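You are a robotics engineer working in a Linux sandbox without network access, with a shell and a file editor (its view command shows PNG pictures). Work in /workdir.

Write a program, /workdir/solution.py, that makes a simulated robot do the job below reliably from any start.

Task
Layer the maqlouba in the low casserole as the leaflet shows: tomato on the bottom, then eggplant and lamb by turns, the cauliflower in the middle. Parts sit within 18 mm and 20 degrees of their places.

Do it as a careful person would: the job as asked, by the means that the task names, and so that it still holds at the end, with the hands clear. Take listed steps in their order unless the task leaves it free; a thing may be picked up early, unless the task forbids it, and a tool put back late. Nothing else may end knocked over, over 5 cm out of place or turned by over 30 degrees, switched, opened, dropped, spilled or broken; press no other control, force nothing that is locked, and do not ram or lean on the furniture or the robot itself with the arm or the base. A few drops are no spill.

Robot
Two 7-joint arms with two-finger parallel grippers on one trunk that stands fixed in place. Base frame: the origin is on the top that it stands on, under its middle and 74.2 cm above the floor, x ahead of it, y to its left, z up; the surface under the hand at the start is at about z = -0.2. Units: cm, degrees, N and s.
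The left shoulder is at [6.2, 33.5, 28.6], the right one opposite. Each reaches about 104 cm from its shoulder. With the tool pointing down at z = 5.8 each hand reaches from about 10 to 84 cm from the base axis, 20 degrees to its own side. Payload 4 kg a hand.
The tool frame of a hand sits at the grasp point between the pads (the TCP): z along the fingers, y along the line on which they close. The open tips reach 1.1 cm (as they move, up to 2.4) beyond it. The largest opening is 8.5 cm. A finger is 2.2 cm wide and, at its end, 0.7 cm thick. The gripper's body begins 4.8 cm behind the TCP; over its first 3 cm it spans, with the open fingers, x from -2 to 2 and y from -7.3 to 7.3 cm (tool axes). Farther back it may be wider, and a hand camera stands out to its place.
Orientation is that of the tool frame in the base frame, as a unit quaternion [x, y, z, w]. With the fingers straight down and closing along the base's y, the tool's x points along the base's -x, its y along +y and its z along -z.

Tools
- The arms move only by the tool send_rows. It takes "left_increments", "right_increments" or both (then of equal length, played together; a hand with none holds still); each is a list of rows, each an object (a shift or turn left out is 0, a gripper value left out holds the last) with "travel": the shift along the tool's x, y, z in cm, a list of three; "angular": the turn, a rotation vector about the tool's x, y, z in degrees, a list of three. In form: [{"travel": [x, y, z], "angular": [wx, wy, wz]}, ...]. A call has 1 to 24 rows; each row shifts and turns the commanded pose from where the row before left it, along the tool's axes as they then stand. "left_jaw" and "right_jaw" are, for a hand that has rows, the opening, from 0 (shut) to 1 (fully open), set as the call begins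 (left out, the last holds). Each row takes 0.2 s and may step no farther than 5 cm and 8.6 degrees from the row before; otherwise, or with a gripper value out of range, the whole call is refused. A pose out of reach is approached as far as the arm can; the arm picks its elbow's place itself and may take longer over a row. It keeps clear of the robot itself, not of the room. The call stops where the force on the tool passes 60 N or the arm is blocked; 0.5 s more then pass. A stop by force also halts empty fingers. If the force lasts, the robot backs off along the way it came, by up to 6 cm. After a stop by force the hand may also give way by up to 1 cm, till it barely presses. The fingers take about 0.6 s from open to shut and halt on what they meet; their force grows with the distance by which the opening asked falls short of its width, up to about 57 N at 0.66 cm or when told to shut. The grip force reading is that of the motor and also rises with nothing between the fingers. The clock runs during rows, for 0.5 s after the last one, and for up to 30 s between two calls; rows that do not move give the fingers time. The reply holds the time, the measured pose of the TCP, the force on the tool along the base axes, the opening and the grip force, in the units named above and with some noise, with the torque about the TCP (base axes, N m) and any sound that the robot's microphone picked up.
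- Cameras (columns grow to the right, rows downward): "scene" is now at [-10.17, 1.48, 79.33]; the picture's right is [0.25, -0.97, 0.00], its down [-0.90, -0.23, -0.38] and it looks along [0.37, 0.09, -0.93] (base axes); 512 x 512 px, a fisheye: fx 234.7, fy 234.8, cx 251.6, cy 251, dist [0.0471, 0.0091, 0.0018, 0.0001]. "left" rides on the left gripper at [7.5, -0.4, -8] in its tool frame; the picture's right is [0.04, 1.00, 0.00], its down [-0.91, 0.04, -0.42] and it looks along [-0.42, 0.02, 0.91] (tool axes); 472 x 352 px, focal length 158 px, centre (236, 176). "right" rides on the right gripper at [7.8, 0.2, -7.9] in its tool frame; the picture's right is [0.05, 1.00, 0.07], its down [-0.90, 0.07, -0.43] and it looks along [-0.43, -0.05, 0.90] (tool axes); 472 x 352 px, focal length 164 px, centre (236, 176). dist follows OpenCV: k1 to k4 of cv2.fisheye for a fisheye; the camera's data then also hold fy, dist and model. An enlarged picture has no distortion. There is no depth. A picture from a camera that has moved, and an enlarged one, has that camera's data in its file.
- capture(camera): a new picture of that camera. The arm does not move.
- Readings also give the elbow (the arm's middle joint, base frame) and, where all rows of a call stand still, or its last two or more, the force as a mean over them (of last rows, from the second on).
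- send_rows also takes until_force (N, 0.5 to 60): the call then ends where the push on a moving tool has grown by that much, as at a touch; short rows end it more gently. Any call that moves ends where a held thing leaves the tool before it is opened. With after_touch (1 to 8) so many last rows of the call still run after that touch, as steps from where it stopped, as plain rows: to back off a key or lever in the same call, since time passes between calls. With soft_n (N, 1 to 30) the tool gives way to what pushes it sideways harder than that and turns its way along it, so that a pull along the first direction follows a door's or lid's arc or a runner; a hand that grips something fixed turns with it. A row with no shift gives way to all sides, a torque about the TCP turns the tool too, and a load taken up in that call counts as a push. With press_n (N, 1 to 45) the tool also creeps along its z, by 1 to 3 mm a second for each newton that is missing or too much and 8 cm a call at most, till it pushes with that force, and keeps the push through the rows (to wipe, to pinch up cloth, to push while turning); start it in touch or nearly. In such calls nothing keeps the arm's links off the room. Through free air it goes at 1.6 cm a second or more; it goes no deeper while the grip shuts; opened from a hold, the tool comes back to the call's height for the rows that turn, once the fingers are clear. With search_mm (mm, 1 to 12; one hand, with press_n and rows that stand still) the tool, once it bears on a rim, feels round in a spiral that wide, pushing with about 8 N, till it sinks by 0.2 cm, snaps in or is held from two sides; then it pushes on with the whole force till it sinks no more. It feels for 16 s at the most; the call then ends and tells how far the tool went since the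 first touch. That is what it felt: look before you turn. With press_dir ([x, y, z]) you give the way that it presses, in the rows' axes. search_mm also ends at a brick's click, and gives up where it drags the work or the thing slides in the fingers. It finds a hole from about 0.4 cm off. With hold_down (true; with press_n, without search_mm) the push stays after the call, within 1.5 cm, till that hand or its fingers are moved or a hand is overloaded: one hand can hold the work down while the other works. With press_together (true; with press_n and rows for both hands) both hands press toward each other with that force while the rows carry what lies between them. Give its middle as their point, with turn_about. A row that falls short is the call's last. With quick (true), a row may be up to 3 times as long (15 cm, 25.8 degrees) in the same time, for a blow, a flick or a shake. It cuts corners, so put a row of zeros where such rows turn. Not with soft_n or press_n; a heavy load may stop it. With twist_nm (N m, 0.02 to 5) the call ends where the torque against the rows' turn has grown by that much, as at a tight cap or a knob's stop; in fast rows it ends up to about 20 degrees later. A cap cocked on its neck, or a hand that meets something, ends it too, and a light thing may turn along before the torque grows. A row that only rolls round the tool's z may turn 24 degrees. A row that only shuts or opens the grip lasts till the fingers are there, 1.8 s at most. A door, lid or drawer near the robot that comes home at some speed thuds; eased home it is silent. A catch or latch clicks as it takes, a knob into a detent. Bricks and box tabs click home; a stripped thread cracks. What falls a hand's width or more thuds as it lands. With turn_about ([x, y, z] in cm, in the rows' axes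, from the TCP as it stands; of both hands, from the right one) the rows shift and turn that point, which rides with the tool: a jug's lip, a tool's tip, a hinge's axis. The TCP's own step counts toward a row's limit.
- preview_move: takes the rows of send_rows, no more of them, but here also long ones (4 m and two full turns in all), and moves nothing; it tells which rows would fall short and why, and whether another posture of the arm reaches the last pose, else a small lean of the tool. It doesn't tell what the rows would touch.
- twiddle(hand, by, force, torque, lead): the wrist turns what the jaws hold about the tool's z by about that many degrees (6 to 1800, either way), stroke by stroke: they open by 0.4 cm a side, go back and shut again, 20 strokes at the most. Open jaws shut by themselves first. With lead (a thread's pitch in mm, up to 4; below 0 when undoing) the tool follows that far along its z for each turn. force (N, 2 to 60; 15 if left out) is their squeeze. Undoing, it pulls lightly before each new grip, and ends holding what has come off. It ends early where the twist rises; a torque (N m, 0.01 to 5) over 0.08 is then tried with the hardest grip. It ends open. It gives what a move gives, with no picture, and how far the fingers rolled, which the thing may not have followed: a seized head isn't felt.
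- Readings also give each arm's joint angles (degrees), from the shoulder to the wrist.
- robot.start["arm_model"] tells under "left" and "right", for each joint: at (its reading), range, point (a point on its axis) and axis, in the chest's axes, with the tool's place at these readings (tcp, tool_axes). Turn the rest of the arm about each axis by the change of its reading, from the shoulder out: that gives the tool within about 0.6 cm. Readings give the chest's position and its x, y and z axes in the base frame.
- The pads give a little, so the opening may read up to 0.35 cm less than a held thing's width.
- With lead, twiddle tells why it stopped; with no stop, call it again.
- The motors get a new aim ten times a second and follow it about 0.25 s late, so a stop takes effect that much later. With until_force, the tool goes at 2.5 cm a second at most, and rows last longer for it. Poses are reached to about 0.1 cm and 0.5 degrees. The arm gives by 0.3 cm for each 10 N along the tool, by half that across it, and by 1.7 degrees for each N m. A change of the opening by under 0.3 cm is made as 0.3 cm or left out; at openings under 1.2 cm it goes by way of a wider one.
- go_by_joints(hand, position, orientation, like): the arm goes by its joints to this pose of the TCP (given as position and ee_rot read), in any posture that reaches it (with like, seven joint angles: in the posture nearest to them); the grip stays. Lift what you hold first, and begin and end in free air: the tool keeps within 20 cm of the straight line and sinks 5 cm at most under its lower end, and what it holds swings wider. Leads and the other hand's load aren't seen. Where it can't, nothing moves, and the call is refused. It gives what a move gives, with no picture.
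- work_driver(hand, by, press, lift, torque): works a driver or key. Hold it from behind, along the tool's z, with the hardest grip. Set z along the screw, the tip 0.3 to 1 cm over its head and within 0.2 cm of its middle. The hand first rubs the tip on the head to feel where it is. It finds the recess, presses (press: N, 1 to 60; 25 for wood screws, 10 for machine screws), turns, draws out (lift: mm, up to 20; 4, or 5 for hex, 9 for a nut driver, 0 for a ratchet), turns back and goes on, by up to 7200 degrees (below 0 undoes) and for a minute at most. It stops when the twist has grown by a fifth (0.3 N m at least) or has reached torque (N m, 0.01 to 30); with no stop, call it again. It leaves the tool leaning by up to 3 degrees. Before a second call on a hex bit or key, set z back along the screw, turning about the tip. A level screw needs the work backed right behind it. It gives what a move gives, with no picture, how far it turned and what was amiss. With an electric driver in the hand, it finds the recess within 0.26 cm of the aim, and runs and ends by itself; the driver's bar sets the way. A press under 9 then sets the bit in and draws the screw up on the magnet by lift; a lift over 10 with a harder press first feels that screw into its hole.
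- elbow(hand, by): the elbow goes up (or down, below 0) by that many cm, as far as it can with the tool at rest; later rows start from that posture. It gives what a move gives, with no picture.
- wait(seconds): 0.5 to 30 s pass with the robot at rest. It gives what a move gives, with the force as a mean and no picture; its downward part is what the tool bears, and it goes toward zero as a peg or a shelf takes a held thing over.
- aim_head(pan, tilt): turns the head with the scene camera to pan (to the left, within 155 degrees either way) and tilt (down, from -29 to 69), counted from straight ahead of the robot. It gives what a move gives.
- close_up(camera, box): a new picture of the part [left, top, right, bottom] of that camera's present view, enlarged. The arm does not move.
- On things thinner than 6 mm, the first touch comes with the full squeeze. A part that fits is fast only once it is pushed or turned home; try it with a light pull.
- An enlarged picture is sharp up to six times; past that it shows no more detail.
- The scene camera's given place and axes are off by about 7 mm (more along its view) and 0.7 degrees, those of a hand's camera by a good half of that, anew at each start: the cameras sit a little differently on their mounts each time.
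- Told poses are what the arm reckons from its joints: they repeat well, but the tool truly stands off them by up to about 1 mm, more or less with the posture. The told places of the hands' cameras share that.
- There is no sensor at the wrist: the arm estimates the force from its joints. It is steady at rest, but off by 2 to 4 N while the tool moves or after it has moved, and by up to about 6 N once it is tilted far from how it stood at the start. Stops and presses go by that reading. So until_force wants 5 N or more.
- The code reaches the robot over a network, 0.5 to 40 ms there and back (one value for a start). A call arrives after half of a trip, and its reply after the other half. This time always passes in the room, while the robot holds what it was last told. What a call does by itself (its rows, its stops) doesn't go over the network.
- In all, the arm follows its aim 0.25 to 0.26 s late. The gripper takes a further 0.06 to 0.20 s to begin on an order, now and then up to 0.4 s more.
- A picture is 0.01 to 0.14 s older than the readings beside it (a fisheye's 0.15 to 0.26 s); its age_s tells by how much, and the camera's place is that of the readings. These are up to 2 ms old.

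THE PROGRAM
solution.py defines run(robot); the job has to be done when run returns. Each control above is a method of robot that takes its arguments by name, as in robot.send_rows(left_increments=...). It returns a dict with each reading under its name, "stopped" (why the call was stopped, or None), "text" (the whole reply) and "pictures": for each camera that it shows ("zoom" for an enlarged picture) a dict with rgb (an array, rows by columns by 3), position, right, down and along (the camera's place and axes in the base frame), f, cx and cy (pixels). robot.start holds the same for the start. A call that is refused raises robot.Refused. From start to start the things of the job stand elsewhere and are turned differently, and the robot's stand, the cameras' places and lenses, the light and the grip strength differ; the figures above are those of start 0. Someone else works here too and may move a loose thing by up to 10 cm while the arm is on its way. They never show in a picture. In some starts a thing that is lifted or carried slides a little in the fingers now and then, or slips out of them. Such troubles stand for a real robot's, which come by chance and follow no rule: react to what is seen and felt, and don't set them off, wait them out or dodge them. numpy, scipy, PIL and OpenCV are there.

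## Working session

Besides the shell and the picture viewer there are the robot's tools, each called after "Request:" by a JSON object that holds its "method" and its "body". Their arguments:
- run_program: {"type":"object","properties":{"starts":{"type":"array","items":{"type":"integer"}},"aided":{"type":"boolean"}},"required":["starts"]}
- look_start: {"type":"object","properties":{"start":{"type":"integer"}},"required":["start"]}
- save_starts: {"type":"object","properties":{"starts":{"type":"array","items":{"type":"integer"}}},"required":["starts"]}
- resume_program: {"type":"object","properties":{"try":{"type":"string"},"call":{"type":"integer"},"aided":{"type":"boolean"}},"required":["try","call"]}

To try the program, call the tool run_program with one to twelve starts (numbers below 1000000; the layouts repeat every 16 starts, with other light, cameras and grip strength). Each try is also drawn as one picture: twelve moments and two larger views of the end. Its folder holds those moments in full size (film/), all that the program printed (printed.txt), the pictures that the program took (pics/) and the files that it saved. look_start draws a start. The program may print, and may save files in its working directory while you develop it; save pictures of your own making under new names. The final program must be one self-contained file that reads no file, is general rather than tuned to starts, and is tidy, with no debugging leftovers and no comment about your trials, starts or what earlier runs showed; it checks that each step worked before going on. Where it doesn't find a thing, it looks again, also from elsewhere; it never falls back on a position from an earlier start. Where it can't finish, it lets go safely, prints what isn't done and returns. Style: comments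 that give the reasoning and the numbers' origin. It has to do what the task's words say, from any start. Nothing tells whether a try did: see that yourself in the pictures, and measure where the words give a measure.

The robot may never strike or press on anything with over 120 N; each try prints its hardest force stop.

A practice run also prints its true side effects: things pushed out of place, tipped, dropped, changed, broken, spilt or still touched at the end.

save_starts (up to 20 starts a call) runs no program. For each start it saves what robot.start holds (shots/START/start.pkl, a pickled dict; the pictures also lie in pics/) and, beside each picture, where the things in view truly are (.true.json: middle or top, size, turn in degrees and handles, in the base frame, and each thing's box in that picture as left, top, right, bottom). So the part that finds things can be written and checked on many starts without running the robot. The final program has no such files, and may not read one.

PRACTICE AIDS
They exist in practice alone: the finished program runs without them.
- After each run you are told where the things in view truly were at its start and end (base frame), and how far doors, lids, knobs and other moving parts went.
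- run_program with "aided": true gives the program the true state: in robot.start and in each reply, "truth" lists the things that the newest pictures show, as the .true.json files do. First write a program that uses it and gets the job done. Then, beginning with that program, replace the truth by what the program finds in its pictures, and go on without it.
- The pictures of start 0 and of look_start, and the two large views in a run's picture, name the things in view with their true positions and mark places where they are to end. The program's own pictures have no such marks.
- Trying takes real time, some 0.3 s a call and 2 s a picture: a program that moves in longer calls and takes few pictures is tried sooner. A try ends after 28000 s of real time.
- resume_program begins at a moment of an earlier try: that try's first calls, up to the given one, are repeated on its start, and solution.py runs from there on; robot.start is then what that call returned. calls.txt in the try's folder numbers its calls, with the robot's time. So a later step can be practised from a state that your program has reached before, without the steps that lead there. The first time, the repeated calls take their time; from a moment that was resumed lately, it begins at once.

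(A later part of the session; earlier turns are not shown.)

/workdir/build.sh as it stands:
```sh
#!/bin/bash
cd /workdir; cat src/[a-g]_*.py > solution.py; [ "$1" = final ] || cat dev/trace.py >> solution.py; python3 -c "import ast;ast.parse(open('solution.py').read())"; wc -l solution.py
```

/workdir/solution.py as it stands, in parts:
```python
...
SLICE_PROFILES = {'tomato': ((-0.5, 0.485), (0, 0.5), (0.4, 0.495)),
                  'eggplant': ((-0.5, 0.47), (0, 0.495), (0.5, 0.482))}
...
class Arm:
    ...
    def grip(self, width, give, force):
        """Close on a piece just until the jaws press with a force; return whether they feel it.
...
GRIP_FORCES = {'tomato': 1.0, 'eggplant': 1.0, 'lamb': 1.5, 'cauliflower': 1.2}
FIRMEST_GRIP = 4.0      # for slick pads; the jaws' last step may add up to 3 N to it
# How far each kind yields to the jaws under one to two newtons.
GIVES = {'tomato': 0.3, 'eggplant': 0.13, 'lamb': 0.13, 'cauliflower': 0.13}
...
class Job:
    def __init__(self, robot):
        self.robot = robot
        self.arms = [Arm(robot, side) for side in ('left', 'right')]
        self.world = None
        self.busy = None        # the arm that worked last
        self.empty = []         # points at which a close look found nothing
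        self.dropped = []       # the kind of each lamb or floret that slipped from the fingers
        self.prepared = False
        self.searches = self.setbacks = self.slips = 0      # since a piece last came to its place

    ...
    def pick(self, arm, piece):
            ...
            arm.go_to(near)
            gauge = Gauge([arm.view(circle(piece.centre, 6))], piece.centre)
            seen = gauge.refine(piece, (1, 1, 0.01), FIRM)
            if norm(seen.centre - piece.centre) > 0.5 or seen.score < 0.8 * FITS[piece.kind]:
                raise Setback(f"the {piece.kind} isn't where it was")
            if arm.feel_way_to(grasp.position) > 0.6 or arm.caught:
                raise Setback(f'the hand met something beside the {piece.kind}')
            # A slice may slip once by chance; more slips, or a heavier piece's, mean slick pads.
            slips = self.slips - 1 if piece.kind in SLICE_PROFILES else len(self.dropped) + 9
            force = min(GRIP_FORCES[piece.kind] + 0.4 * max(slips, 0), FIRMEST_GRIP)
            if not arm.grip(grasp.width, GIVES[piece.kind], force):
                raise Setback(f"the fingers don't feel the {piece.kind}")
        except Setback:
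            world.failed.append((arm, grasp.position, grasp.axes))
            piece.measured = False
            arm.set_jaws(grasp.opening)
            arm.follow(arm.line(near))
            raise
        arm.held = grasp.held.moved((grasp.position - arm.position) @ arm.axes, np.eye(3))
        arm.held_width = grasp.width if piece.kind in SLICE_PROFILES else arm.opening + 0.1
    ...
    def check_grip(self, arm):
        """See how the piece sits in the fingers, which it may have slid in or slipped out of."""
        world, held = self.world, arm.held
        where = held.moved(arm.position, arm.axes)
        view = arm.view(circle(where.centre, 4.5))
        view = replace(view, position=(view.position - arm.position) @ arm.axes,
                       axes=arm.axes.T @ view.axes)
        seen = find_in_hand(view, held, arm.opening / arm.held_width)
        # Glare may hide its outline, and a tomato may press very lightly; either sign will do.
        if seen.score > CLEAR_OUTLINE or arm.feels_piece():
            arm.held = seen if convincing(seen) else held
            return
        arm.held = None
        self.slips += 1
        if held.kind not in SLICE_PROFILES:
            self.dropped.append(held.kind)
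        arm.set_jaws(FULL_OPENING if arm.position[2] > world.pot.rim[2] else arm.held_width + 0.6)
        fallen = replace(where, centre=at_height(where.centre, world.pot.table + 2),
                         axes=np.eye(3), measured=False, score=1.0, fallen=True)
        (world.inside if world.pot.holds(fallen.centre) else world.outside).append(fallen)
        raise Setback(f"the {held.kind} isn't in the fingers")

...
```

Request:
{"method": "run_program", "body": {"starts": [144,143,132], "aided": true}}

```text
start 144: the program ran to its end; ended at 834 s after 536 calls; force stops 0; side effects: none; picture: runs/050_start144/film.png
truly, at the start (base frame, cm): low casserole middle [34.5, -5.5, 4.0], turned -87.0 degrees; tomato slice middle [59.4, -31.8, 0.4], turned -49.0 degrees; tomato slice middle [21.8, -42.0, 1.5], turned 49.0 degrees; tomato slice middle [40.8, -44.1, 1.5], turned -97.0 degrees; tomato slice middle [10.0, 2.0, 0.4], turned -76.0 degrees; tomato slice middle [28.9, -27.7, 1.5], turned 124.0 degrees; tomato slice middle [41.2, -32.0, 1.5], turned 76.0 degrees; tomato slice middle [20.5, -28.2, 1.5], turned -12.0 degrees; eggplant slice middle [16.3, 30.4, 0.5], turned 168.0 degrees; lamb chunk middle [18.8, 15.4, 2.6], turned -10.0 degrees; eggplant slice middle [34.3, 21.8, 1.8], turned -114.0 degrees; lamb chunk middle [24.5, 17.6, 2.6], turned -149.0 degrees; eggplant slice middle [43.8, 31.8, 1.7], turned -156.0 degrees; lamb chunk middle [29.2, 34.1, 1.4], turned -47.0 degrees; cauliflower floret middle [41.8, 14.8, 2.7], turned 30.0 degrees; leaflet middle [61.4, -4.2, 13.0], turned -87.0 degrees
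truly, at the end (base frame, cm): low casserole middle [34.3, -5.5, 4.0], turned -87.0 degrees; tomato slice middle [35.0, -12.4, 0.9], turned -44.0 degrees; tomato slice middle [34.3, 1.4, 0.9], turned -25.0 degrees; tomato slice middle [28.2, -9.2, 0.9], turned -97.0 degrees; tomato slice middle [27.9, -2.6, 0.9], turned -130.0 degrees; tomato slice middle [40.3, -8.9, 0.9], turned -145.0 degrees; tomato slice middle [34.5, -5.4, 0.9], turned 79.0 degrees; tomato slice middle [40.0, -1.5, 0.9], turned 98.0 degrees; eggplant slice middle [31.1, -11.4, 2.3], turned -129.0 degrees; lamb chunk middle [37.3, -10.5, 3.1], turned -150.0 degrees; eggplant slice middle [40.9, -5.2, 2.3], turned -67.0 degrees; lamb chunk middle [37.3, -0.5, 3.1], turned 155.0 degrees; eggplant slice middle [30.8, 0.2, 2.3], turned -152.0 degrees; lamb chunk middle [28.4, -6.1, 3.1], turned -87.0 degrees; cauliflower floret middle [34.2, -5.5, 3.2], turned -15.0 degrees; small serving board middle [32.2, 20.0, 0.4], turned -80.0 degrees

start 143: the program ran to its end; ended at 854 s after 557 calls; force stops 0; side effects: none; picture: runs/050_start143/film.png
truly, at the start (base frame, cm): low casserole middle [32.9, 0.8, 3.9], turned -80.0 degrees; tomato slice middle [25.5, -28.1, 1.6], turned -148.0 degrees; tomato slice middle [16.4, -33.8, 0.4], turned -95.0 degrees; tomato slice middle [29.0, 32.9, 1.6], turned -58.0 degrees; tomato slice middle [6.4, -14.4, 0.4], turned 129.0 degrees; tomato slice middle [36.4, -47.0, 0.4], turned -93.0 degrees; tomato slice middle [22.4, 29.9, 1.6], turned 57.0 degrees; tomato slice middle [45.2, -34.5, 1.6], turned 9.0 degrees; eggplant slice middle [35.9, -22.8, 1.7], turned -104.0 degrees; lamb chunk middle [30.7, 21.7, 2.6],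 turned 4.0 degrees; eggplant slice middle [39.1, 21.0, 1.7], turned 55.0 degrees; lamb chunk middle [46.9, 20.2, 2.6], turned -152.0 degrees; eggplant slice middle [45.6, -25.1, 1.7], turned -124.0 degrees; lamb chunk middle [15.9, 18.4, 1.3], turned 70.0 degrees; cauliflower floret middle [51.2, 33.1, 1.4], turned -71.0 degrees; leaflet middle [63.1, 1.6, 13.0], turned -88.0 degrees
truly, at the end (base frame, cm): low casserole middle [32.9, 0.8, 3.9], turned -80.0 degrees; tomato slice middle [27.4, -3.5, 0.9], turned -141.0 degrees; tomato slice middle [34.4, -6.2, 0.9], turned -8.0 degrees; tomato slice middle [32.0, 7.5, 0.9], turned -50.0 degrees; tomato slice middle [26.2, 3.0, 0.9], turned 78.0 degrees; tomato slice middle [32.9, 0.8, 0.9], turned -99.0 degrees; tomato slice middle [38.2, 5.5, 0.9], turned -65.0 degrees; tomato slice middle [39.4, -1.9, 0.9], turned 33.0 degrees; eggplant slice middle [28.6, 5.8, 2.3], turned -79.0 degrees; lamb chunk middle [36.7, -3.9, 3.1], turned 40.0 degrees; eggplant slice middle [39.1, 1.8, 2.3], turned 109.0 degrees; lamb chunk middle [34.9, 6.3, 3.1], turned 161.0 degrees; eggplant slice middle [30.7, -5.3, 2.3], turned -84.0 degrees; lamb chunk middle [27.3, -0.3, 3.1], turned 97.0 degrees; cauliflower floret middle [32.8, 0.6, 3.1], turned -93.0 degrees; white cutting board middle [35.7, -27.0, 0.4], turned -86.0 degrees

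start 132: the program ran to its end; ended at 1065 s after 692 calls; force stops 0; side effects: lamb chunk2 broken; picture: runs/050_start132/film.png
truly, at the start (base frame, cm): low casserole middle [29.4, -16.6, 3.6], turned -95.0 degrees; tomato slice middle [29.9, 12.6, 1.2], turned -36.0 degrees; tomato slice middle [6.1, -43.8, 0.0], turned -111.0 degrees; tomato slice middle [21.5, -60.0, 0.0], turned 100.0 degrees; tomato slice middle [7.6, -53.4, 0.0], turned -89.0 degrees; tomato slice middle [30.6, -53.7, 1.1], turned -25.0 degrees; tomato slice middle [37.8, -36.0, 1.1], turned 154.0 degrees; tomato slice middle [41.3, -50.5, 0.7], turned -160.0 degrees; eggplant slice middle [11.6, 19.6, 0.1], turned -125.0 degrees; lamb chunk middle [9.8, 8.1, 0.9], turned 133.0 degrees; eggplant slice middle [20.3, -33.9, 1.3], turned 24.0 degrees; lamb chunk middle [23.0, 6.5, 2.2], turned 37.0 degrees; eggplant slice middle [25.5, 24.2, 0.1], turned -164.0 degrees; lamb chunk middle [36.3, 2.8, 2.2], turned -26.0 degrees; cauliflower floret middle [40.2, 18.4, 2.2], turned -153.0 degrees; leaflet middle [56.8, -16.2, 12.6], turned -91.0 degrees
truly, at the end (base frame, cm): low casserole middle [29.4, -16.6, 3.6], turned -95.0 degrees; tomato slice middle [30.4, -9.4, 0.5], turned -74.0 degrees; tomato slice middle [23.4, -13.0, 0.5], turned -65.0 degrees; tomato slice middle [22.9, -19.4, 0.5], turned 95.0 degrees; tomato slice middle [35.5, -13.3, 0.5], turned -50.0 degrees; tomato slice middle [29.2, -23.7, 0.5], turned -29.0 degrees; tomato slice middle [35.1, -20.7, 0.5], turned 162.0 degrees; tomato slice middle [29.4, -16.4, 0.5], turned -166.0 degrees; eggplant slice middle [25.7, -22.4, 1.9], turned -82.0 degrees; lamb chunk middle [23.0, -15.9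, 2.7], turned 86.0 degrees; eggplant slice middle [36.2, -17.2, 1.9], turned -161.0 degrees; lamb chunk middle [32.0, -21.8, 2.7], turned 25.0 degrees; eggplant slice middle [26.6, -10.4, 1.9], turned -170.0 degrees; lamb chunk middle [33.2, -11.6, 2.7], turned -37.0 degrees; cauliflower floret middle [30.2, -16.5, 2.8], turned 82.0 degrees; white cutting board middle [27.8, -43.8, -0.1], turned -99.0 degrees
```

```bash
cd /workdir && python dev/sum.py 050 '*' 40; n=$(grep -n "inspect.*lamb" runs/050_start132/log.txt | head -1 | cut -d: -f1); tail -n +$n runs/050_start132/log.txt | grep -v "release\|near" | cut -c1-150 | tail -120
```

```text
== 050_start132
120s SPIKE? [(5.52, 0.2)]
166s SPIKE? [(5.4, 0.1)]
215s SPIKE? [(5.43, 0.1)]
215s SPIKE? [(5.32, 0.1)]
215s SPIKE? [(5.24, 0.5)]
269s SPIKE? [(5.43, 0.1)]
269s hand d[0.03 0.08 0.01] r[-0. -0. -0.] toma [ 35.04 -20.91 11.88] t0 s0.69 err [-0.06 -0.01 0.08] T2 w-0.08 F0.0
366s SPIKE? [(5.43, 0.0)]
366s in lay_down>travel fly right 40
366s ~stopped in row 6 (right hand): the held thing left the tool.
366s hand d[-1.15 0.02 0.07] r[ 0. 1. -0.] toma [ 17.27 -47.02 11.79] t11 s0.22 err [ 8.87 5.98 11.79] T0 w-0.50 F0.1
366s in lay_down right 42
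366s ~the tomato isn't in the fingers.
418s inspect right toma [ 18.31 -47.34 1.46] 4 -> None
424s hand d[-1.66 0.06 -0.51] r[-0. 2. 0.] toma [ 34.2 -14.28 3.83] t12 s0.34 err [-1.3 -0.88 1.03] T8 w-0.45 F0.3
485s grasp c4.50 w5.6 o6.5 lean37 dir-130 held[0.72 0. 1.78] j[-20. 32. -3.]
633s hand d[ 0.09 0.05 -0.16] r[-0. 0. 0.] eggp [ 20.42 -34.03 11.93] t1 s0.73 err [ 0.12 -0.13 0.13] T0 w-0.08 F0.2
633s hand d[ 0.1 -0.04 -0.02] r[ 0. -0. -0.] eggp [ 35.94 -17.07 11.9 ] t0 s0.76 err [-0.16 0.13 0.1 ] T1 w-0.03 F0.1
696s inspect right lamb [22.52 6.22 1.46] 4 -> None
702s SPIKE? [(3.81, 0.3)]
788s jaws 3.77 -> 3.75 F9.3 [-1.2 -0.8 1.7]
846s in lay_down>travel fly right 97
846s ~stopped in row 15 (right hand): the held thing left the tool.
846s hand d[-0.27 -0.05 0.02] r[-1. -1. -1.] lamb [ 22.39 -15.91 12.57] t1 s0.15 err [-0.51 0.19 9.87] T0 w-0.18 F0.0
846s in lay_down right 99
846s ~the lamb isn't in the fingers.
846s review 2 l0.4/60!
846s review 3 l0.4/57!
1010s jaws 4.14 -> 4.20 F10.5 [-0.7 1. 1.7]
1010s hand d[-0.12 0.07 -0. ] r[-0. -0. 0.] caul [ 29.34 -16.49 12.49] t0 s0.35 err [-0.66 0.01 0.09] T0 w-0.10 F10.4
1010s hand d[ 0.16 -0.03 0. ] r[-0. 0. 0.] caul [ 29.54 -16.7 4.77] t0 s0.23 err [-0.66 -0.1 0.17] T0 w-0.10 F10.2
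31 lines; ez [-0.07  0.14]   review 2 t0.2/58 t0.2/23 t0.2/24 t0.2/34 t0.3/31 e0.2/70 e0.4/62 e0.2/67 l0.3/42 l0.3/53 l0.4/58 t0.2/24 c0.6/68 t0.2/25  
== 050_start143
122s in pick right 4
122s ~the tomato isn't where it was.
139s SPIKE? [(5.24, 1.1)]
199s inspect right toma [ 45.23 -34.6 1.72] 4 -> None
444s hand d[ 0.21 -0.05 -0.11] r[ 0. -0. -0.] toma [34.39 -5.73 11.85] t0 s0.64 err [0.09 0.17 0.25] T1 w-0.21 F0.2
623s jaws 3.69 -> 3.72 F7.6 [ 0. -0.1 0. ]
797s jaws 4.00 -> 3.99 F5.6 [-0.3 0.5 0.6]
7 lines; ez [-0.09  0.2 ]   review 2 t0.2/58 t0.2/26 t0.3/33 t0.3/25 t0.2/27 e0.2/71 e0.2/75 e0.3/68 l0.2/58 l0.2/52 l0.3/45 t0.1/37 c0.2/68 t0.2/23  
== 050_start144
456s hand d[-0.91 0.12 0.32] r[-0. -7. 0.] eggp [43.55 32.65 11.88] t19 s0.73 err [-0.05 -0.05 -0.02] T19 w-0.06 F1.7
589s jaws 3.71 -> 3.69 F9.0 [-0.3 0.3 -1. ]
772s jaws 4.02 -> 4.05 F8.6 [-1.5 2.5 0.8]
3 lines; ez [-0.09  0.18]   review 2 t0.1/54 t0.3/34 t0.2/28 t0.2/25 e0.3/69 e0.2/67 e0.5/67 l0.3/45 l0.4/48 l0.4/35 t0.2/23 t0.1/27 c0.3/69 t0.3/33  
696s inspect right lamb [22.52  6.22  1.46] 4 -> None
702s inspect right lamb [36.46  3.28  1.46] 2 -> lamb [36.29  2.76  2.19] t0 s0.51 ledge err [-0.01 -0.04 -0.01] T0
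  grasp c0.00 w3.9 o5.7 lean0 dir-115 held[-0.    0.    1.36] j[ -0.  36. -75.]
  jaws 3.86 -> 3.89 F1.5 [ 0.1 -0.4  0.3]
  jaws 3.83 -> 3.92 F1.2 [ 0.1 -0.5  0.1]
  jaws 3.80 -> 3.84 F2.6 [ 0.1 -0.5  0.6]
   STOP stopped in row 1 (right hand): the held thing left the tool; the comma [(3.81, 0.3)]
  jaws 3.77 -> 3.81 F0.0 [-0.6 -1.4 -0.4]
  jaws 3.71 -> 3.67 F0.1 [-0.6 -1.3 -0.3]
  jaws 3.66 -> 3.67 F0.2 [-0.5 -1.2 -0.3]
  jaws 3.61 -> 3.61 F0.1 [-0.7 -1.1 -0.3]
  jaws 3.56 -> 3.61 F0.1 [-0.7 -1.2 -0.3]
  jaws 3.51 -> 3.56 F1.1 [-0.7 -1.2 -0.1]
  jaws 3.47 -> 3.56 F0.8 [-0.7 -1.2 -0.2]
  jaws 3.44 -> 3.53 F2.9 [-0.6 -1.   0.1]
  jaws 3.41 -> 3.53 F1.8 [-0.6 -1.   0. ]
  jaws 3.38 -> 3.47 F3.9 [-0.8 -1.2  0.3]
  jaws 3.34 -> 3.47 F5.0 [-0.7 -1.1  0.3]
  hand d[-0.23  0.04  0.2 ] r[-0.  0.  0.] lamb [36.17  2.8  11.97] t1 s0.41 ledge err [-0.13  0.1  -0.23] T0 w-0.10 F5.1
  hand d[ 0.   -0.02  0.1 ] r[-1. -0. -1.] lamb [ 32.95 -11.52  11.86] t1 s0.43 ledge err [-0.25  0.08 -0.34] T1 w-0.10 F5.4
  hand d[-0.11  0.05  0.03] r[-1. -1.  0.] lamb [ 32.82 -11.5    4.66] t1 s0.49 ledge err [-0.28  0.1  -0.34] T2 w-0.10 F5.1
  review 2 t0.2/78 t0.2/26 t0.2/54 t0.2/47 t0.3/46 t0.2/30 t0.3/56 e0.2/75 e0.3/59 e0.3/71 l0.3/44  | lamb [ 33.15 -11.35   2.51] t9 s0.44 ledge err [
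788s inspect right lamb [19.78 11.93  2.2 ] 2 -> lamb [19.71 11.92  2.13] t0 s0.57 ledge err [ 0.01 -0.08 -0.07] T0
  grasp c0.33 w3.9 o5.7 lean0 dir-53 held[-0.    0.    1.36] j[  0.  36. -36.]
  jaws 3.86 -> 3.89 F1.6 [-1.1 -0.3  0.9]
  jaws 3.83 -> 3.92 F0.6 [-1.2 -0.5  1. ]
  jaws 3.80 -> 3.89 F2.6 [-1.4 -0.3  1.2]
  jaws 3.77 -> 3.75 F9.3 [-1.2 -0.8  1.7]
  hand d[-0.09 -0.01  0.03] r[-1.  0.  0.] lamb [19.64 11.87 12.09] t1 s0.45 ledge err [-0.06 -0.03 -0.01] T0 w-0.10 F8.6
  hand d[ 0.03 -0.02 -0.08] r[-1.  1. -1.] lamb [ 31.95 -21.81  12.17] t1 s0.43 ledge err [-0.15 -0.01 -0.03] T1 w-0.10 F9.2
  hand d[-0.03  0.05 -0.03] r[ 0. -0. -1.] lamb [ 31.93 -21.9    4.73] t0 s0.52 ledge err [-0.07 -0.1   0.03] T2 w-0.10 F8.8
  review 2 t0.2/73 t0.2/30 t0.2/24 t0.2/26 t0.3/47 t0.2/32 t0.2/56 e0.2/73 e0.3/62 e0.3/68 l0.3/38 l0.3/52  | lamb [ 31.93 -21.88   2.67] t0 s0.52 led
846s inspect right lamb [10.15  8.7   1.46] 2 -> lamb [9.91 8.08 0.89] t0 s0.57 ledge err [ 0.11 -0.02 -0.01] T0
  grasp c1.51 w4.9 o6.7 lean15 dir-46 held[ 0.   -0.    1.48] j[ 11.  48. -25.]
  jaws 4.85 -> 4.87 F0.1 [ 0.3 -0.8 -0.8]
  jaws 4.80 -> 4.79 F1.3 [ 0.3 -0.7 -0.9]
  jaws 4.77 -> 4.79 F0.8 [ 0.1 -0.6 -1.2]
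  jaws 4.74 -> 4.79 F0.1 [ 0.1 -0.5 -1.2]
  jaws 4.68 -> 4.76 F1.9 [ 0.2 -0.8 -1.1]
  jaws 4.65 -> 4.73 F4.1 [ 0.1 -0.4 -0.8]
  hand d[-0.05 -0.07 -0.19] r[ 0. -1. -0.] lamb [ 9.86  8.13 12.24] t1 s0.59 ledge err [0.06 0.03 0.04] T0 w-0.10 F3.8
   STOP stopped in row 15 (right hand): the held thing left the tool; the comm [(4.65, 0.0)]
   in lay_down>travel fly right 97
Trying again: stopped in row 15 (right hand): the held thing left the tool; the commanded pose is now the measured one.
  hand d[-0.27 -0.05  0.02] r[-1. -1. -1.] lamb [ 22.39 -15.91  12.57] t1 s0.15 ledge err [-0.51  0.19  9.87] T0 w-0.18 F0.0
   in  lay_down right 99
Trying again: the lamb isn't in the fingers.
  review 2 t0.2/76 t0.2/25 t0.2/27 t0.2/24 t0.3/31 t0.2/32 e0.2/72 e0.2/59 e0.3/69 l0.3/39 l0.3/54 t0.2/32 l0.4/60!  | lamb [ 22.95 -16.1    2.81] t0 
  locate_pot False Pot(rim=array([ 29.45, -16.57,   7.98]), scale=np.float64(1.0104297546617984), far_handle=np.float64(-4.75))
  review 3 t0.2/75 t0.2/25 t0.2/27 t0.2/27 t0.3/24 t0.2/31 e0.2/70 e0.2/60 e0.2/64 l0.3/42 l0.3/50 t0.2/32 l0.4/57!  | lamb [ 22.95 -16.1    2.78] t0 
  grasp c1.98 w4.9 o6.7 lean15 dir-86 held[-0.    0.    1.48] j[ 23.  41. 102.]
  jaws 4.85 -> 4.84 F0.2 [0.7 1.  1. ]
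  jaws 4.80 -> 4.84 F0.3 [-0.1  1.3  0.6]
  jaws 4.77 -> 4.79 F2.6 [-0.1  0.9  0.4]
  jaws 4.74 -> 4.84 F1.8 [-0.1  0.8  0.4]
  jaws 4.70 -> 4.76 F3.4 [ 1.   0.7 -1. ]
  jaws 4.67 -> 4.73 F4.7 [ 1.   0.5 -0.9]
  hand d[0.24 0.29 0.04] r[-0. -1. -0.] lamb [ 23.22 -16.37  12.06] t1 s0.54 ledge err [ 0.02 -0.07 -0.04] T0 w-0.10 F4.3
  hand d[ 0.02 -0.14 -0.04] r[ 2. -0. -0.] lamb [ 23.06 -15.89   4.74] t1 s0.36 ledge err [ 0.06 -0.09  0.14] T1 w-0.10 F4.3
  review 2 t0.2/73 t0.3/34 t0.2/29 t0.2/28 t0.3/24 e0.2/71 e0.3/61 e0.2/71 l0.3/36 l0.3/52 t0.2/25 l0.4/54 t0.2/27  | toma [ 29.18 -23.57   0.61] t1 s
1010s inspect left caul [40.56 18.06  1.46] 2 -> caul [40.25 18.37  2.34] t0 s0.46 err [ 0.05 -0.03  0.14] T0
  grasp c0.00 w4.4 o6.2 lean0 dir-30 held[-0.    0.    0.98] j[-0. 24. 83.]
  jaws 4.29 -> 4.31 F0.2 [-0.5  1.1  0.9]
  jaws 4.24 -> 4.28 F2.3 [-0.7  1.1  1. ]
  jaws 4.20 -> 4.31 F1.3 [-0.7  1.   1. ]
  jaws 4.17 -> 4.28 F2.9 [-0.6  1.   1.4]
  jaws 4.14 -> 4.20 F10.5 [-0.7  1.   1.7]
  hand d[0.11 0.   0.  ] r[ 0.  0. -0.] caul [40.31 18.46 12.49] t0 s0.31 err [0.11 0.06 0.09] T0 w-0.10 F10.2
  hand d[-0.12  0.07 -0.  ] r[-0. -0.  0.] caul [ 29.34 -16.49  12.49] t0 s0.35 err [-0.66  0.01  0.09] T0 w-0.10 F10.4
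  hand d[ 0.16 -0.03  0.  ] r[-0.  0.  0.] caul [ 29.54 -16.7    4.77] t0 s0.23 err [-0.66 -0.1   0.17] T0 w-0.10 F10.2
  review 2 t0.2/58 t0.2/23 t0.2/24 t0.2/34 t0.3/31 e0.2/70 e0.4/62 e0.2/67 l0.3/42 l0.3/53 l0.4/58 t0.2/24 c0.6/68 t0.2/25  | toma [ 35.5  -13.24   0.
```

```bash
cd /workdir && python - <<'E'
import sys; sys.path.insert(0,'dev'); from ed import *
sub('g', """        self.dropped = []       # the kind of each lamb or floret that slipped from the fingers
""", """        self.dropped = set()    # the kinds, other than slices, of which a piece has slipped
""")
sub('g', """            slips = self.slips - 1 if piece.kind in SLICE_PROFILES else len(self.dropped)
            force = min(GRIP_FORCES[piece.kind] + 0.4 * max(slips, 0), FIRMEST_GRIP)
            if not arm.grip(grasp.width, GIVES[piece.kind], force):
""", """            slick = bool(self.dropped) and piece.kind not in SLICE_PROFILES
            force = GRIP_FORCES[piece.kind] + 0.4 * (max(self.slips - 1, 0) + slick)
            if not arm.grip(grasp.width, GIVES[piece.kind], min(force, FIRMEST_GRIP)):
""")
sub('g', """        if held.kind not in SLICE_PROFILES:
            self.dropped.append(held.kind)
""", """        self.dropped |= {held.kind} - set(SLICE_PROFILES)       # slices have no wrong side
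""")
sub('f', """FIRMEST_GRIP = 4.0      # for slick pads; the jaws' last step may add up to 3 N to it
""", """FIRMEST_GRIP = 3.5      # the last resort with slick pads; beyond it the jaws drive on by themselves
""")
E
./build.sh; awk 'length>100' solution.py; sed -n '/1125s/,$p' runs/049_start128/log.txt | grep -v "jaws\|near" | cut -c1-230
```

```text
2141 solution.py
    sys.stdout = open('log.txt', 'w', buffering=1); np.set_printoptions(suppress=True, linewidth=220, precision=2)
        if isinstance(o, (View, Piece, Pot, Leaflet)): return dict({k: plain(v) for k, v in o.__dict__.items()}, cls=type(o).__name__)
                if r.get('stopped') and 'as much as was asked' not in r['stopped']: print('   STOP', r['stopped'][:70], [(r[s + '_gripper_width'], r[s + '_finger_force']) for s in ('left', 'right') if s + '_increments' in k])
                if 'sound' in r['text'].lower(): print('   SOUND', [l for l in r['text'].split('\n') if 'sound' in l.lower()])
        s = f'{p.kind[:4]} {p.centre} t{p.tilt:.0f} s{p.score:.2f}' + (' ledge' if p.ledge is not None else '')
            t = min(c, key=lambda t: norm(p.centre - t['centre'])); s += f" err {p.centre - t['centre']} T{t['tilt']}"
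            t = time.process_time(); r = f(*a, **k); T[name] = T.get(name, 0) + time.process_time() - t; after(r, *a, **k); return r
    hook(Job, 'take_stock', lambda r, j, *a: (REC.append(('stock', plain(a), plain(j.world.pot))), print('stock', j.world.leaflet, np.array(j.world.free), ' '.join(f'{p.kind[0]}({p.centre[0]:.0f},{p.centre[1]:.0f}){p.score*100:.0f}' for p in j.world.outside))))
    hook(Job, 'inspect', lambda r, j, a, g: (REC.append(('inspect', plain([last, g, r, j.world.pot]), list(truth))), print(f'{now[0]:.0f}s inspect', a.side, g.kind[:4], g.centre, len(last), '->', err(r))))
        print('  grasp', r and f'c{r.cost:.2f} w{r.width:.1f} o{r.opening:.1f} lean{angle_between(r.axes[:, 2], -UP):.0f} dir{bearing(r.axes[:, 1]):.0f} held{r.held.centre} j{np.round(a.posture(r.position, r.axes)[2:])}')
    hook(G, 'plan_release', lambda r, w, a, h, wd, src=None, lim=0: src is None and print('  release', f'c{r.cost:.2f}', r.position, r.axes is not None and f'lean{angle_between(r.axes[:, 2], -UP):.0f} j{np.round(a.posture(r.position, r.axes)[2:])}'))
        print('  hand', r and f'd{r.centre - h.centre} r{turn_vector(r.axes @ h.axes.T).round()}', err(r and r.moved(a.position, a.axes)), f"w{a.opening - a.held_width:.2f} F{float(a.read('finger_force')):.1f}")
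    hook(Gauge, 'refine', lambda r, g, p, *a, **k: a and a[0] == (1, 1, 0.01) and (REC.append(('near', plain([g.views, p, r]), list(truth))), print('  near', r.centre - p.centre, f's{r.score:.2f}')))
    hook(Arm, 'feel_way_to', lambda r, a, p: r and print('  touched, left', round(r, 2), a.read('wrist_force')))
    hook(Arm, 'squeeze', lambda r, a, o: print(f"  jaws {o:.2f} -> {a.opening:.2f} F{float(a.read('finger_force')):.1f}", a.read('wrist_force')))
    hook(G, 'stands_still', lambda r, v, p: (REC.append(('still', plain([v, p, r]))), r or print('  POT?')))
        print('  review', len(v), ' '.join(f"{p.kind[0]}{min(norm(p.centre - q.centre) for q in pl if q.kind == p.kind):.1f}/{p.score*100:.0f}" + ('' if any(in_place(p, q) for q in pl) else '!') for p in r[0]), 'MISSING ' * len(r[1]), '|', err(r[0][-1]) if r[0] else '')
        arms = [dict({k: plain(v) for k, v in a.__dict__.items() if k not in ('robot', 'readings')}, readings={k: v for k, v in a.readings.items() if k not in ('pictures', 'truth')}) for a in w.arms]
        REC.append(('world', why, arms, {k: plain(v) for k, v in w.__dict__.items() if k != 'arms'}, plain(extra), now[0]))
                    if not isinstance(e, NoPath) or 'look' not in [x.name for x in traceback.extract_stack()]: print('   in', '>'.join(x.name for x in traceback.extract_stack() if x.name not in ('g', 'run', 'work', 'step') and 'solution' in x.filename), name, *(x.side for x in a if isinstance(x, Arm)), len(REC) - 1)
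    for o, n in ((World, 'route'), (Job, 'fly'), (Job, 'look'), (Job, 'pick'), (Job, 'lay_down')): guard(o, n)
    hook(Arm, 'follow', lambda r, a, p, *_, **k: r == 'the arm fell short' and print('   short', a.side, a.position, p[-1][0], len(p), a.read('joint angles'), [l for l in a.readings['text'].split('\n') if not l.startswith(('left_', 'right_', 'chest', 'head', 'time'))]))
    hook(Arm, 'unwind', lambda r, a: print('  unwound', a.side, a.read('joint angles'), a.readings['stopped'], a.polar()))
    print('cpu', {k: round(v) for k, v in T.items() if v > 1}, round(time.process_time()), 'real', round(time.time() - t0))
1125s inspect left caul [41.74 14.84  2.75] 2 -> caul [41.71 14.82  2.79] t0 s0.62 ledge err [-0.09  0.02  0.09] T0
  grasp c0.00 w4.3 o6.1 lean0 dir-170 held[-0.    0.    1.02] j[  0.  29. -53.]
  hand d[ 0.13  0.08 -0.  ] r[-0.  0.  0.] caul [41.65 14.68 12.8 ] t0 s0.49 ledge err [ 0.05 -0.02  0.  ] T0 w-0.10 F2.1
  release c1.19 [34.63 -5.45  4.2 ] lean0 j[  0.  39. -69.]
  hand d[-0.01  0.05  0.  ] r[ 0.  0. -0.] caul [34.45 -5.48 12.8 ] t0 s0.50 ledge err [-0.05  0.02  0.1 ] T0 w-0.10 F1.7
  release c0.69 [34.66 -5.48  4.2 ] lean0 j[  0.  39. -69.]
  hand d[ 0.03  0.06 -0.  ] r[ 0. -0. -0.] caul [34.43 -5.51  5.18] t0 s0.54 ledge err [-0.07 -0.01  0.08] T0 w-0.10 F2.2
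  review 2 t0.2/59 t0.2/27 t0.1/27 t0.1/25 e0.2/68 e0.2/71 e0.4/64 l0.2/50 l0.3/57 l0.3/50 t0.2/31 t0.3/29 c0.5/68! t0.1/30  | toma [40.19 -1.6   1.04] t0 s0.30 ledge err [-0.01 -0.1   0.14] T0
  locate_pot False Pot(rim=array([34.49, -5.51,  8.32]), scale=np.float64(0.996367547791196), far_handle=np.float64(2.5))
  review 3 t0.2/54 t0.2/27 t0.1/26 e0.2/67 e0.2/63 e0.4/63 l0.2/49 l0.3/55 l0.3/50 t0.2/29 t0.3/26 c0.5/62! t0.1/30 t0.1/23  | toma [ 35.02 -12.52   1.  ] t0 s0.23 err [-0.08 -0.02  0.1 ] T0
  grasp c3.13 w4.3 o5.2 lean15 dir-27 held[0.06 0.   2.13] j[-5. 52. 12.]
  hand d[ 0.01 -0.09 -0.  ] r[ 0. -0. -0.] caul [34.42 -5.36 11.74] t164 s0.47 ledge err [ 0.02  0.14 -0.46] T0 w-0.10 F1.5
  release c33.21 [ 40.87 -32.65   4.85] lean14 j[ 45.  19. 114.]
  hand d[ 0.18  0.03 -0.  ] r[-0.  0.  0.] caul [ 41.2  -31.95  11.82] t135 s0.40 ledge err [ 0.1   0.35 -0.48] T30 w-0.10 F1.7
  release c32.65 [ 40.75 -32.78   4.8 ] lean14 j[ 45.  19. 115.]
  hand d[-0.06  0.02 -0.  ] r[ 0.  0. -0.] caul [ 41.07 -32.14   4.79] t135 s0.42 ledge err [ 0.17  0.36 -0.41] T30 w-0.10 F1.4
1238s inspect right caul [ 41.07 -32.14   2.79] 2 -> caul [ 41.55 -31.44   2.46] t0 s0.62 ledge err [-0.05  0.06 -0.04] T0
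  grasp c0.00 w4.3 o6.1 lean0 dir-110 held[-0.    0.    1.02] j[  0.  23. -23.]
  hand d[-0.08 -0.06 -0.  ] r[ 0.  0. -0.] caul [ 41.5  -31.36  12.8 ] t0 s0.38 ledge err [-0.1   0.14 -0.2 ] T0 w-0.10 F0.9
  release c1.11 [34.56 -5.58  4.2 ] lean0 j[ -0.  29. -46.]
  hand d[-0.03 -0.04 -0.  ] r[ 0.  0. -0.] caul [34.46 -5.47 12.8 ] t0 s0.38 ledge err [-0.14  0.13  0.  ] T0 w-0.10 F1.2
  release c0.62 [34.59 -5.62  4.2 ] lean0 j[ -0.  29. -46.]
  hand d[ 0.15  0.08 -0.  ] r[-0.  0. -0.] caul [34.64 -5.6   5.18] t0 s0.48 ledge err [-0.06  0.1   0.08] T0 w-0.10 F0.7
  review 2 t0.2/65 t0.2/31 t0.1/26 e0.2/74 e0.2/70 e0.4/64 l0.1/57 l0.3/57 l0.3/56 t0.2/27 t0.3/32 t0.1/27 t0.1/26 c1.4/48!  | caul [34.6  -6.17  4.39] t0 s0.48 ledge err [ 0.1  -0.47  1.19] T0
  locate_pot False Pot(rim=array([34.49, -5.51,  8.32]), scale=np.float64(0.996367547791196), far_handle=np.float64(2.5))
  review 3 t0.2/54 t0.2/25 t0.1/26 e0.2/72 e0.2/67 e0.4/62 l0.1/51 l0.3/54 l0.3/50 t0.2/28 t0.3/35 t0.1/25 t0.1/23 c0.2/63  | caul [34.5  -5.71  3.28] t0 s0.63 ledge err [-0.   -0.01  0.08] T0
cpu {'__init__': 6, 'follow': 1, 'take_stock': 2, 'calibrate': 5, 'refine': 38, 'inspect': 119, 'plan_release': 11, 'plan_grasp': 20, 'find_in_hand': 10, 'recognise': 36} 203 real 1173
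```

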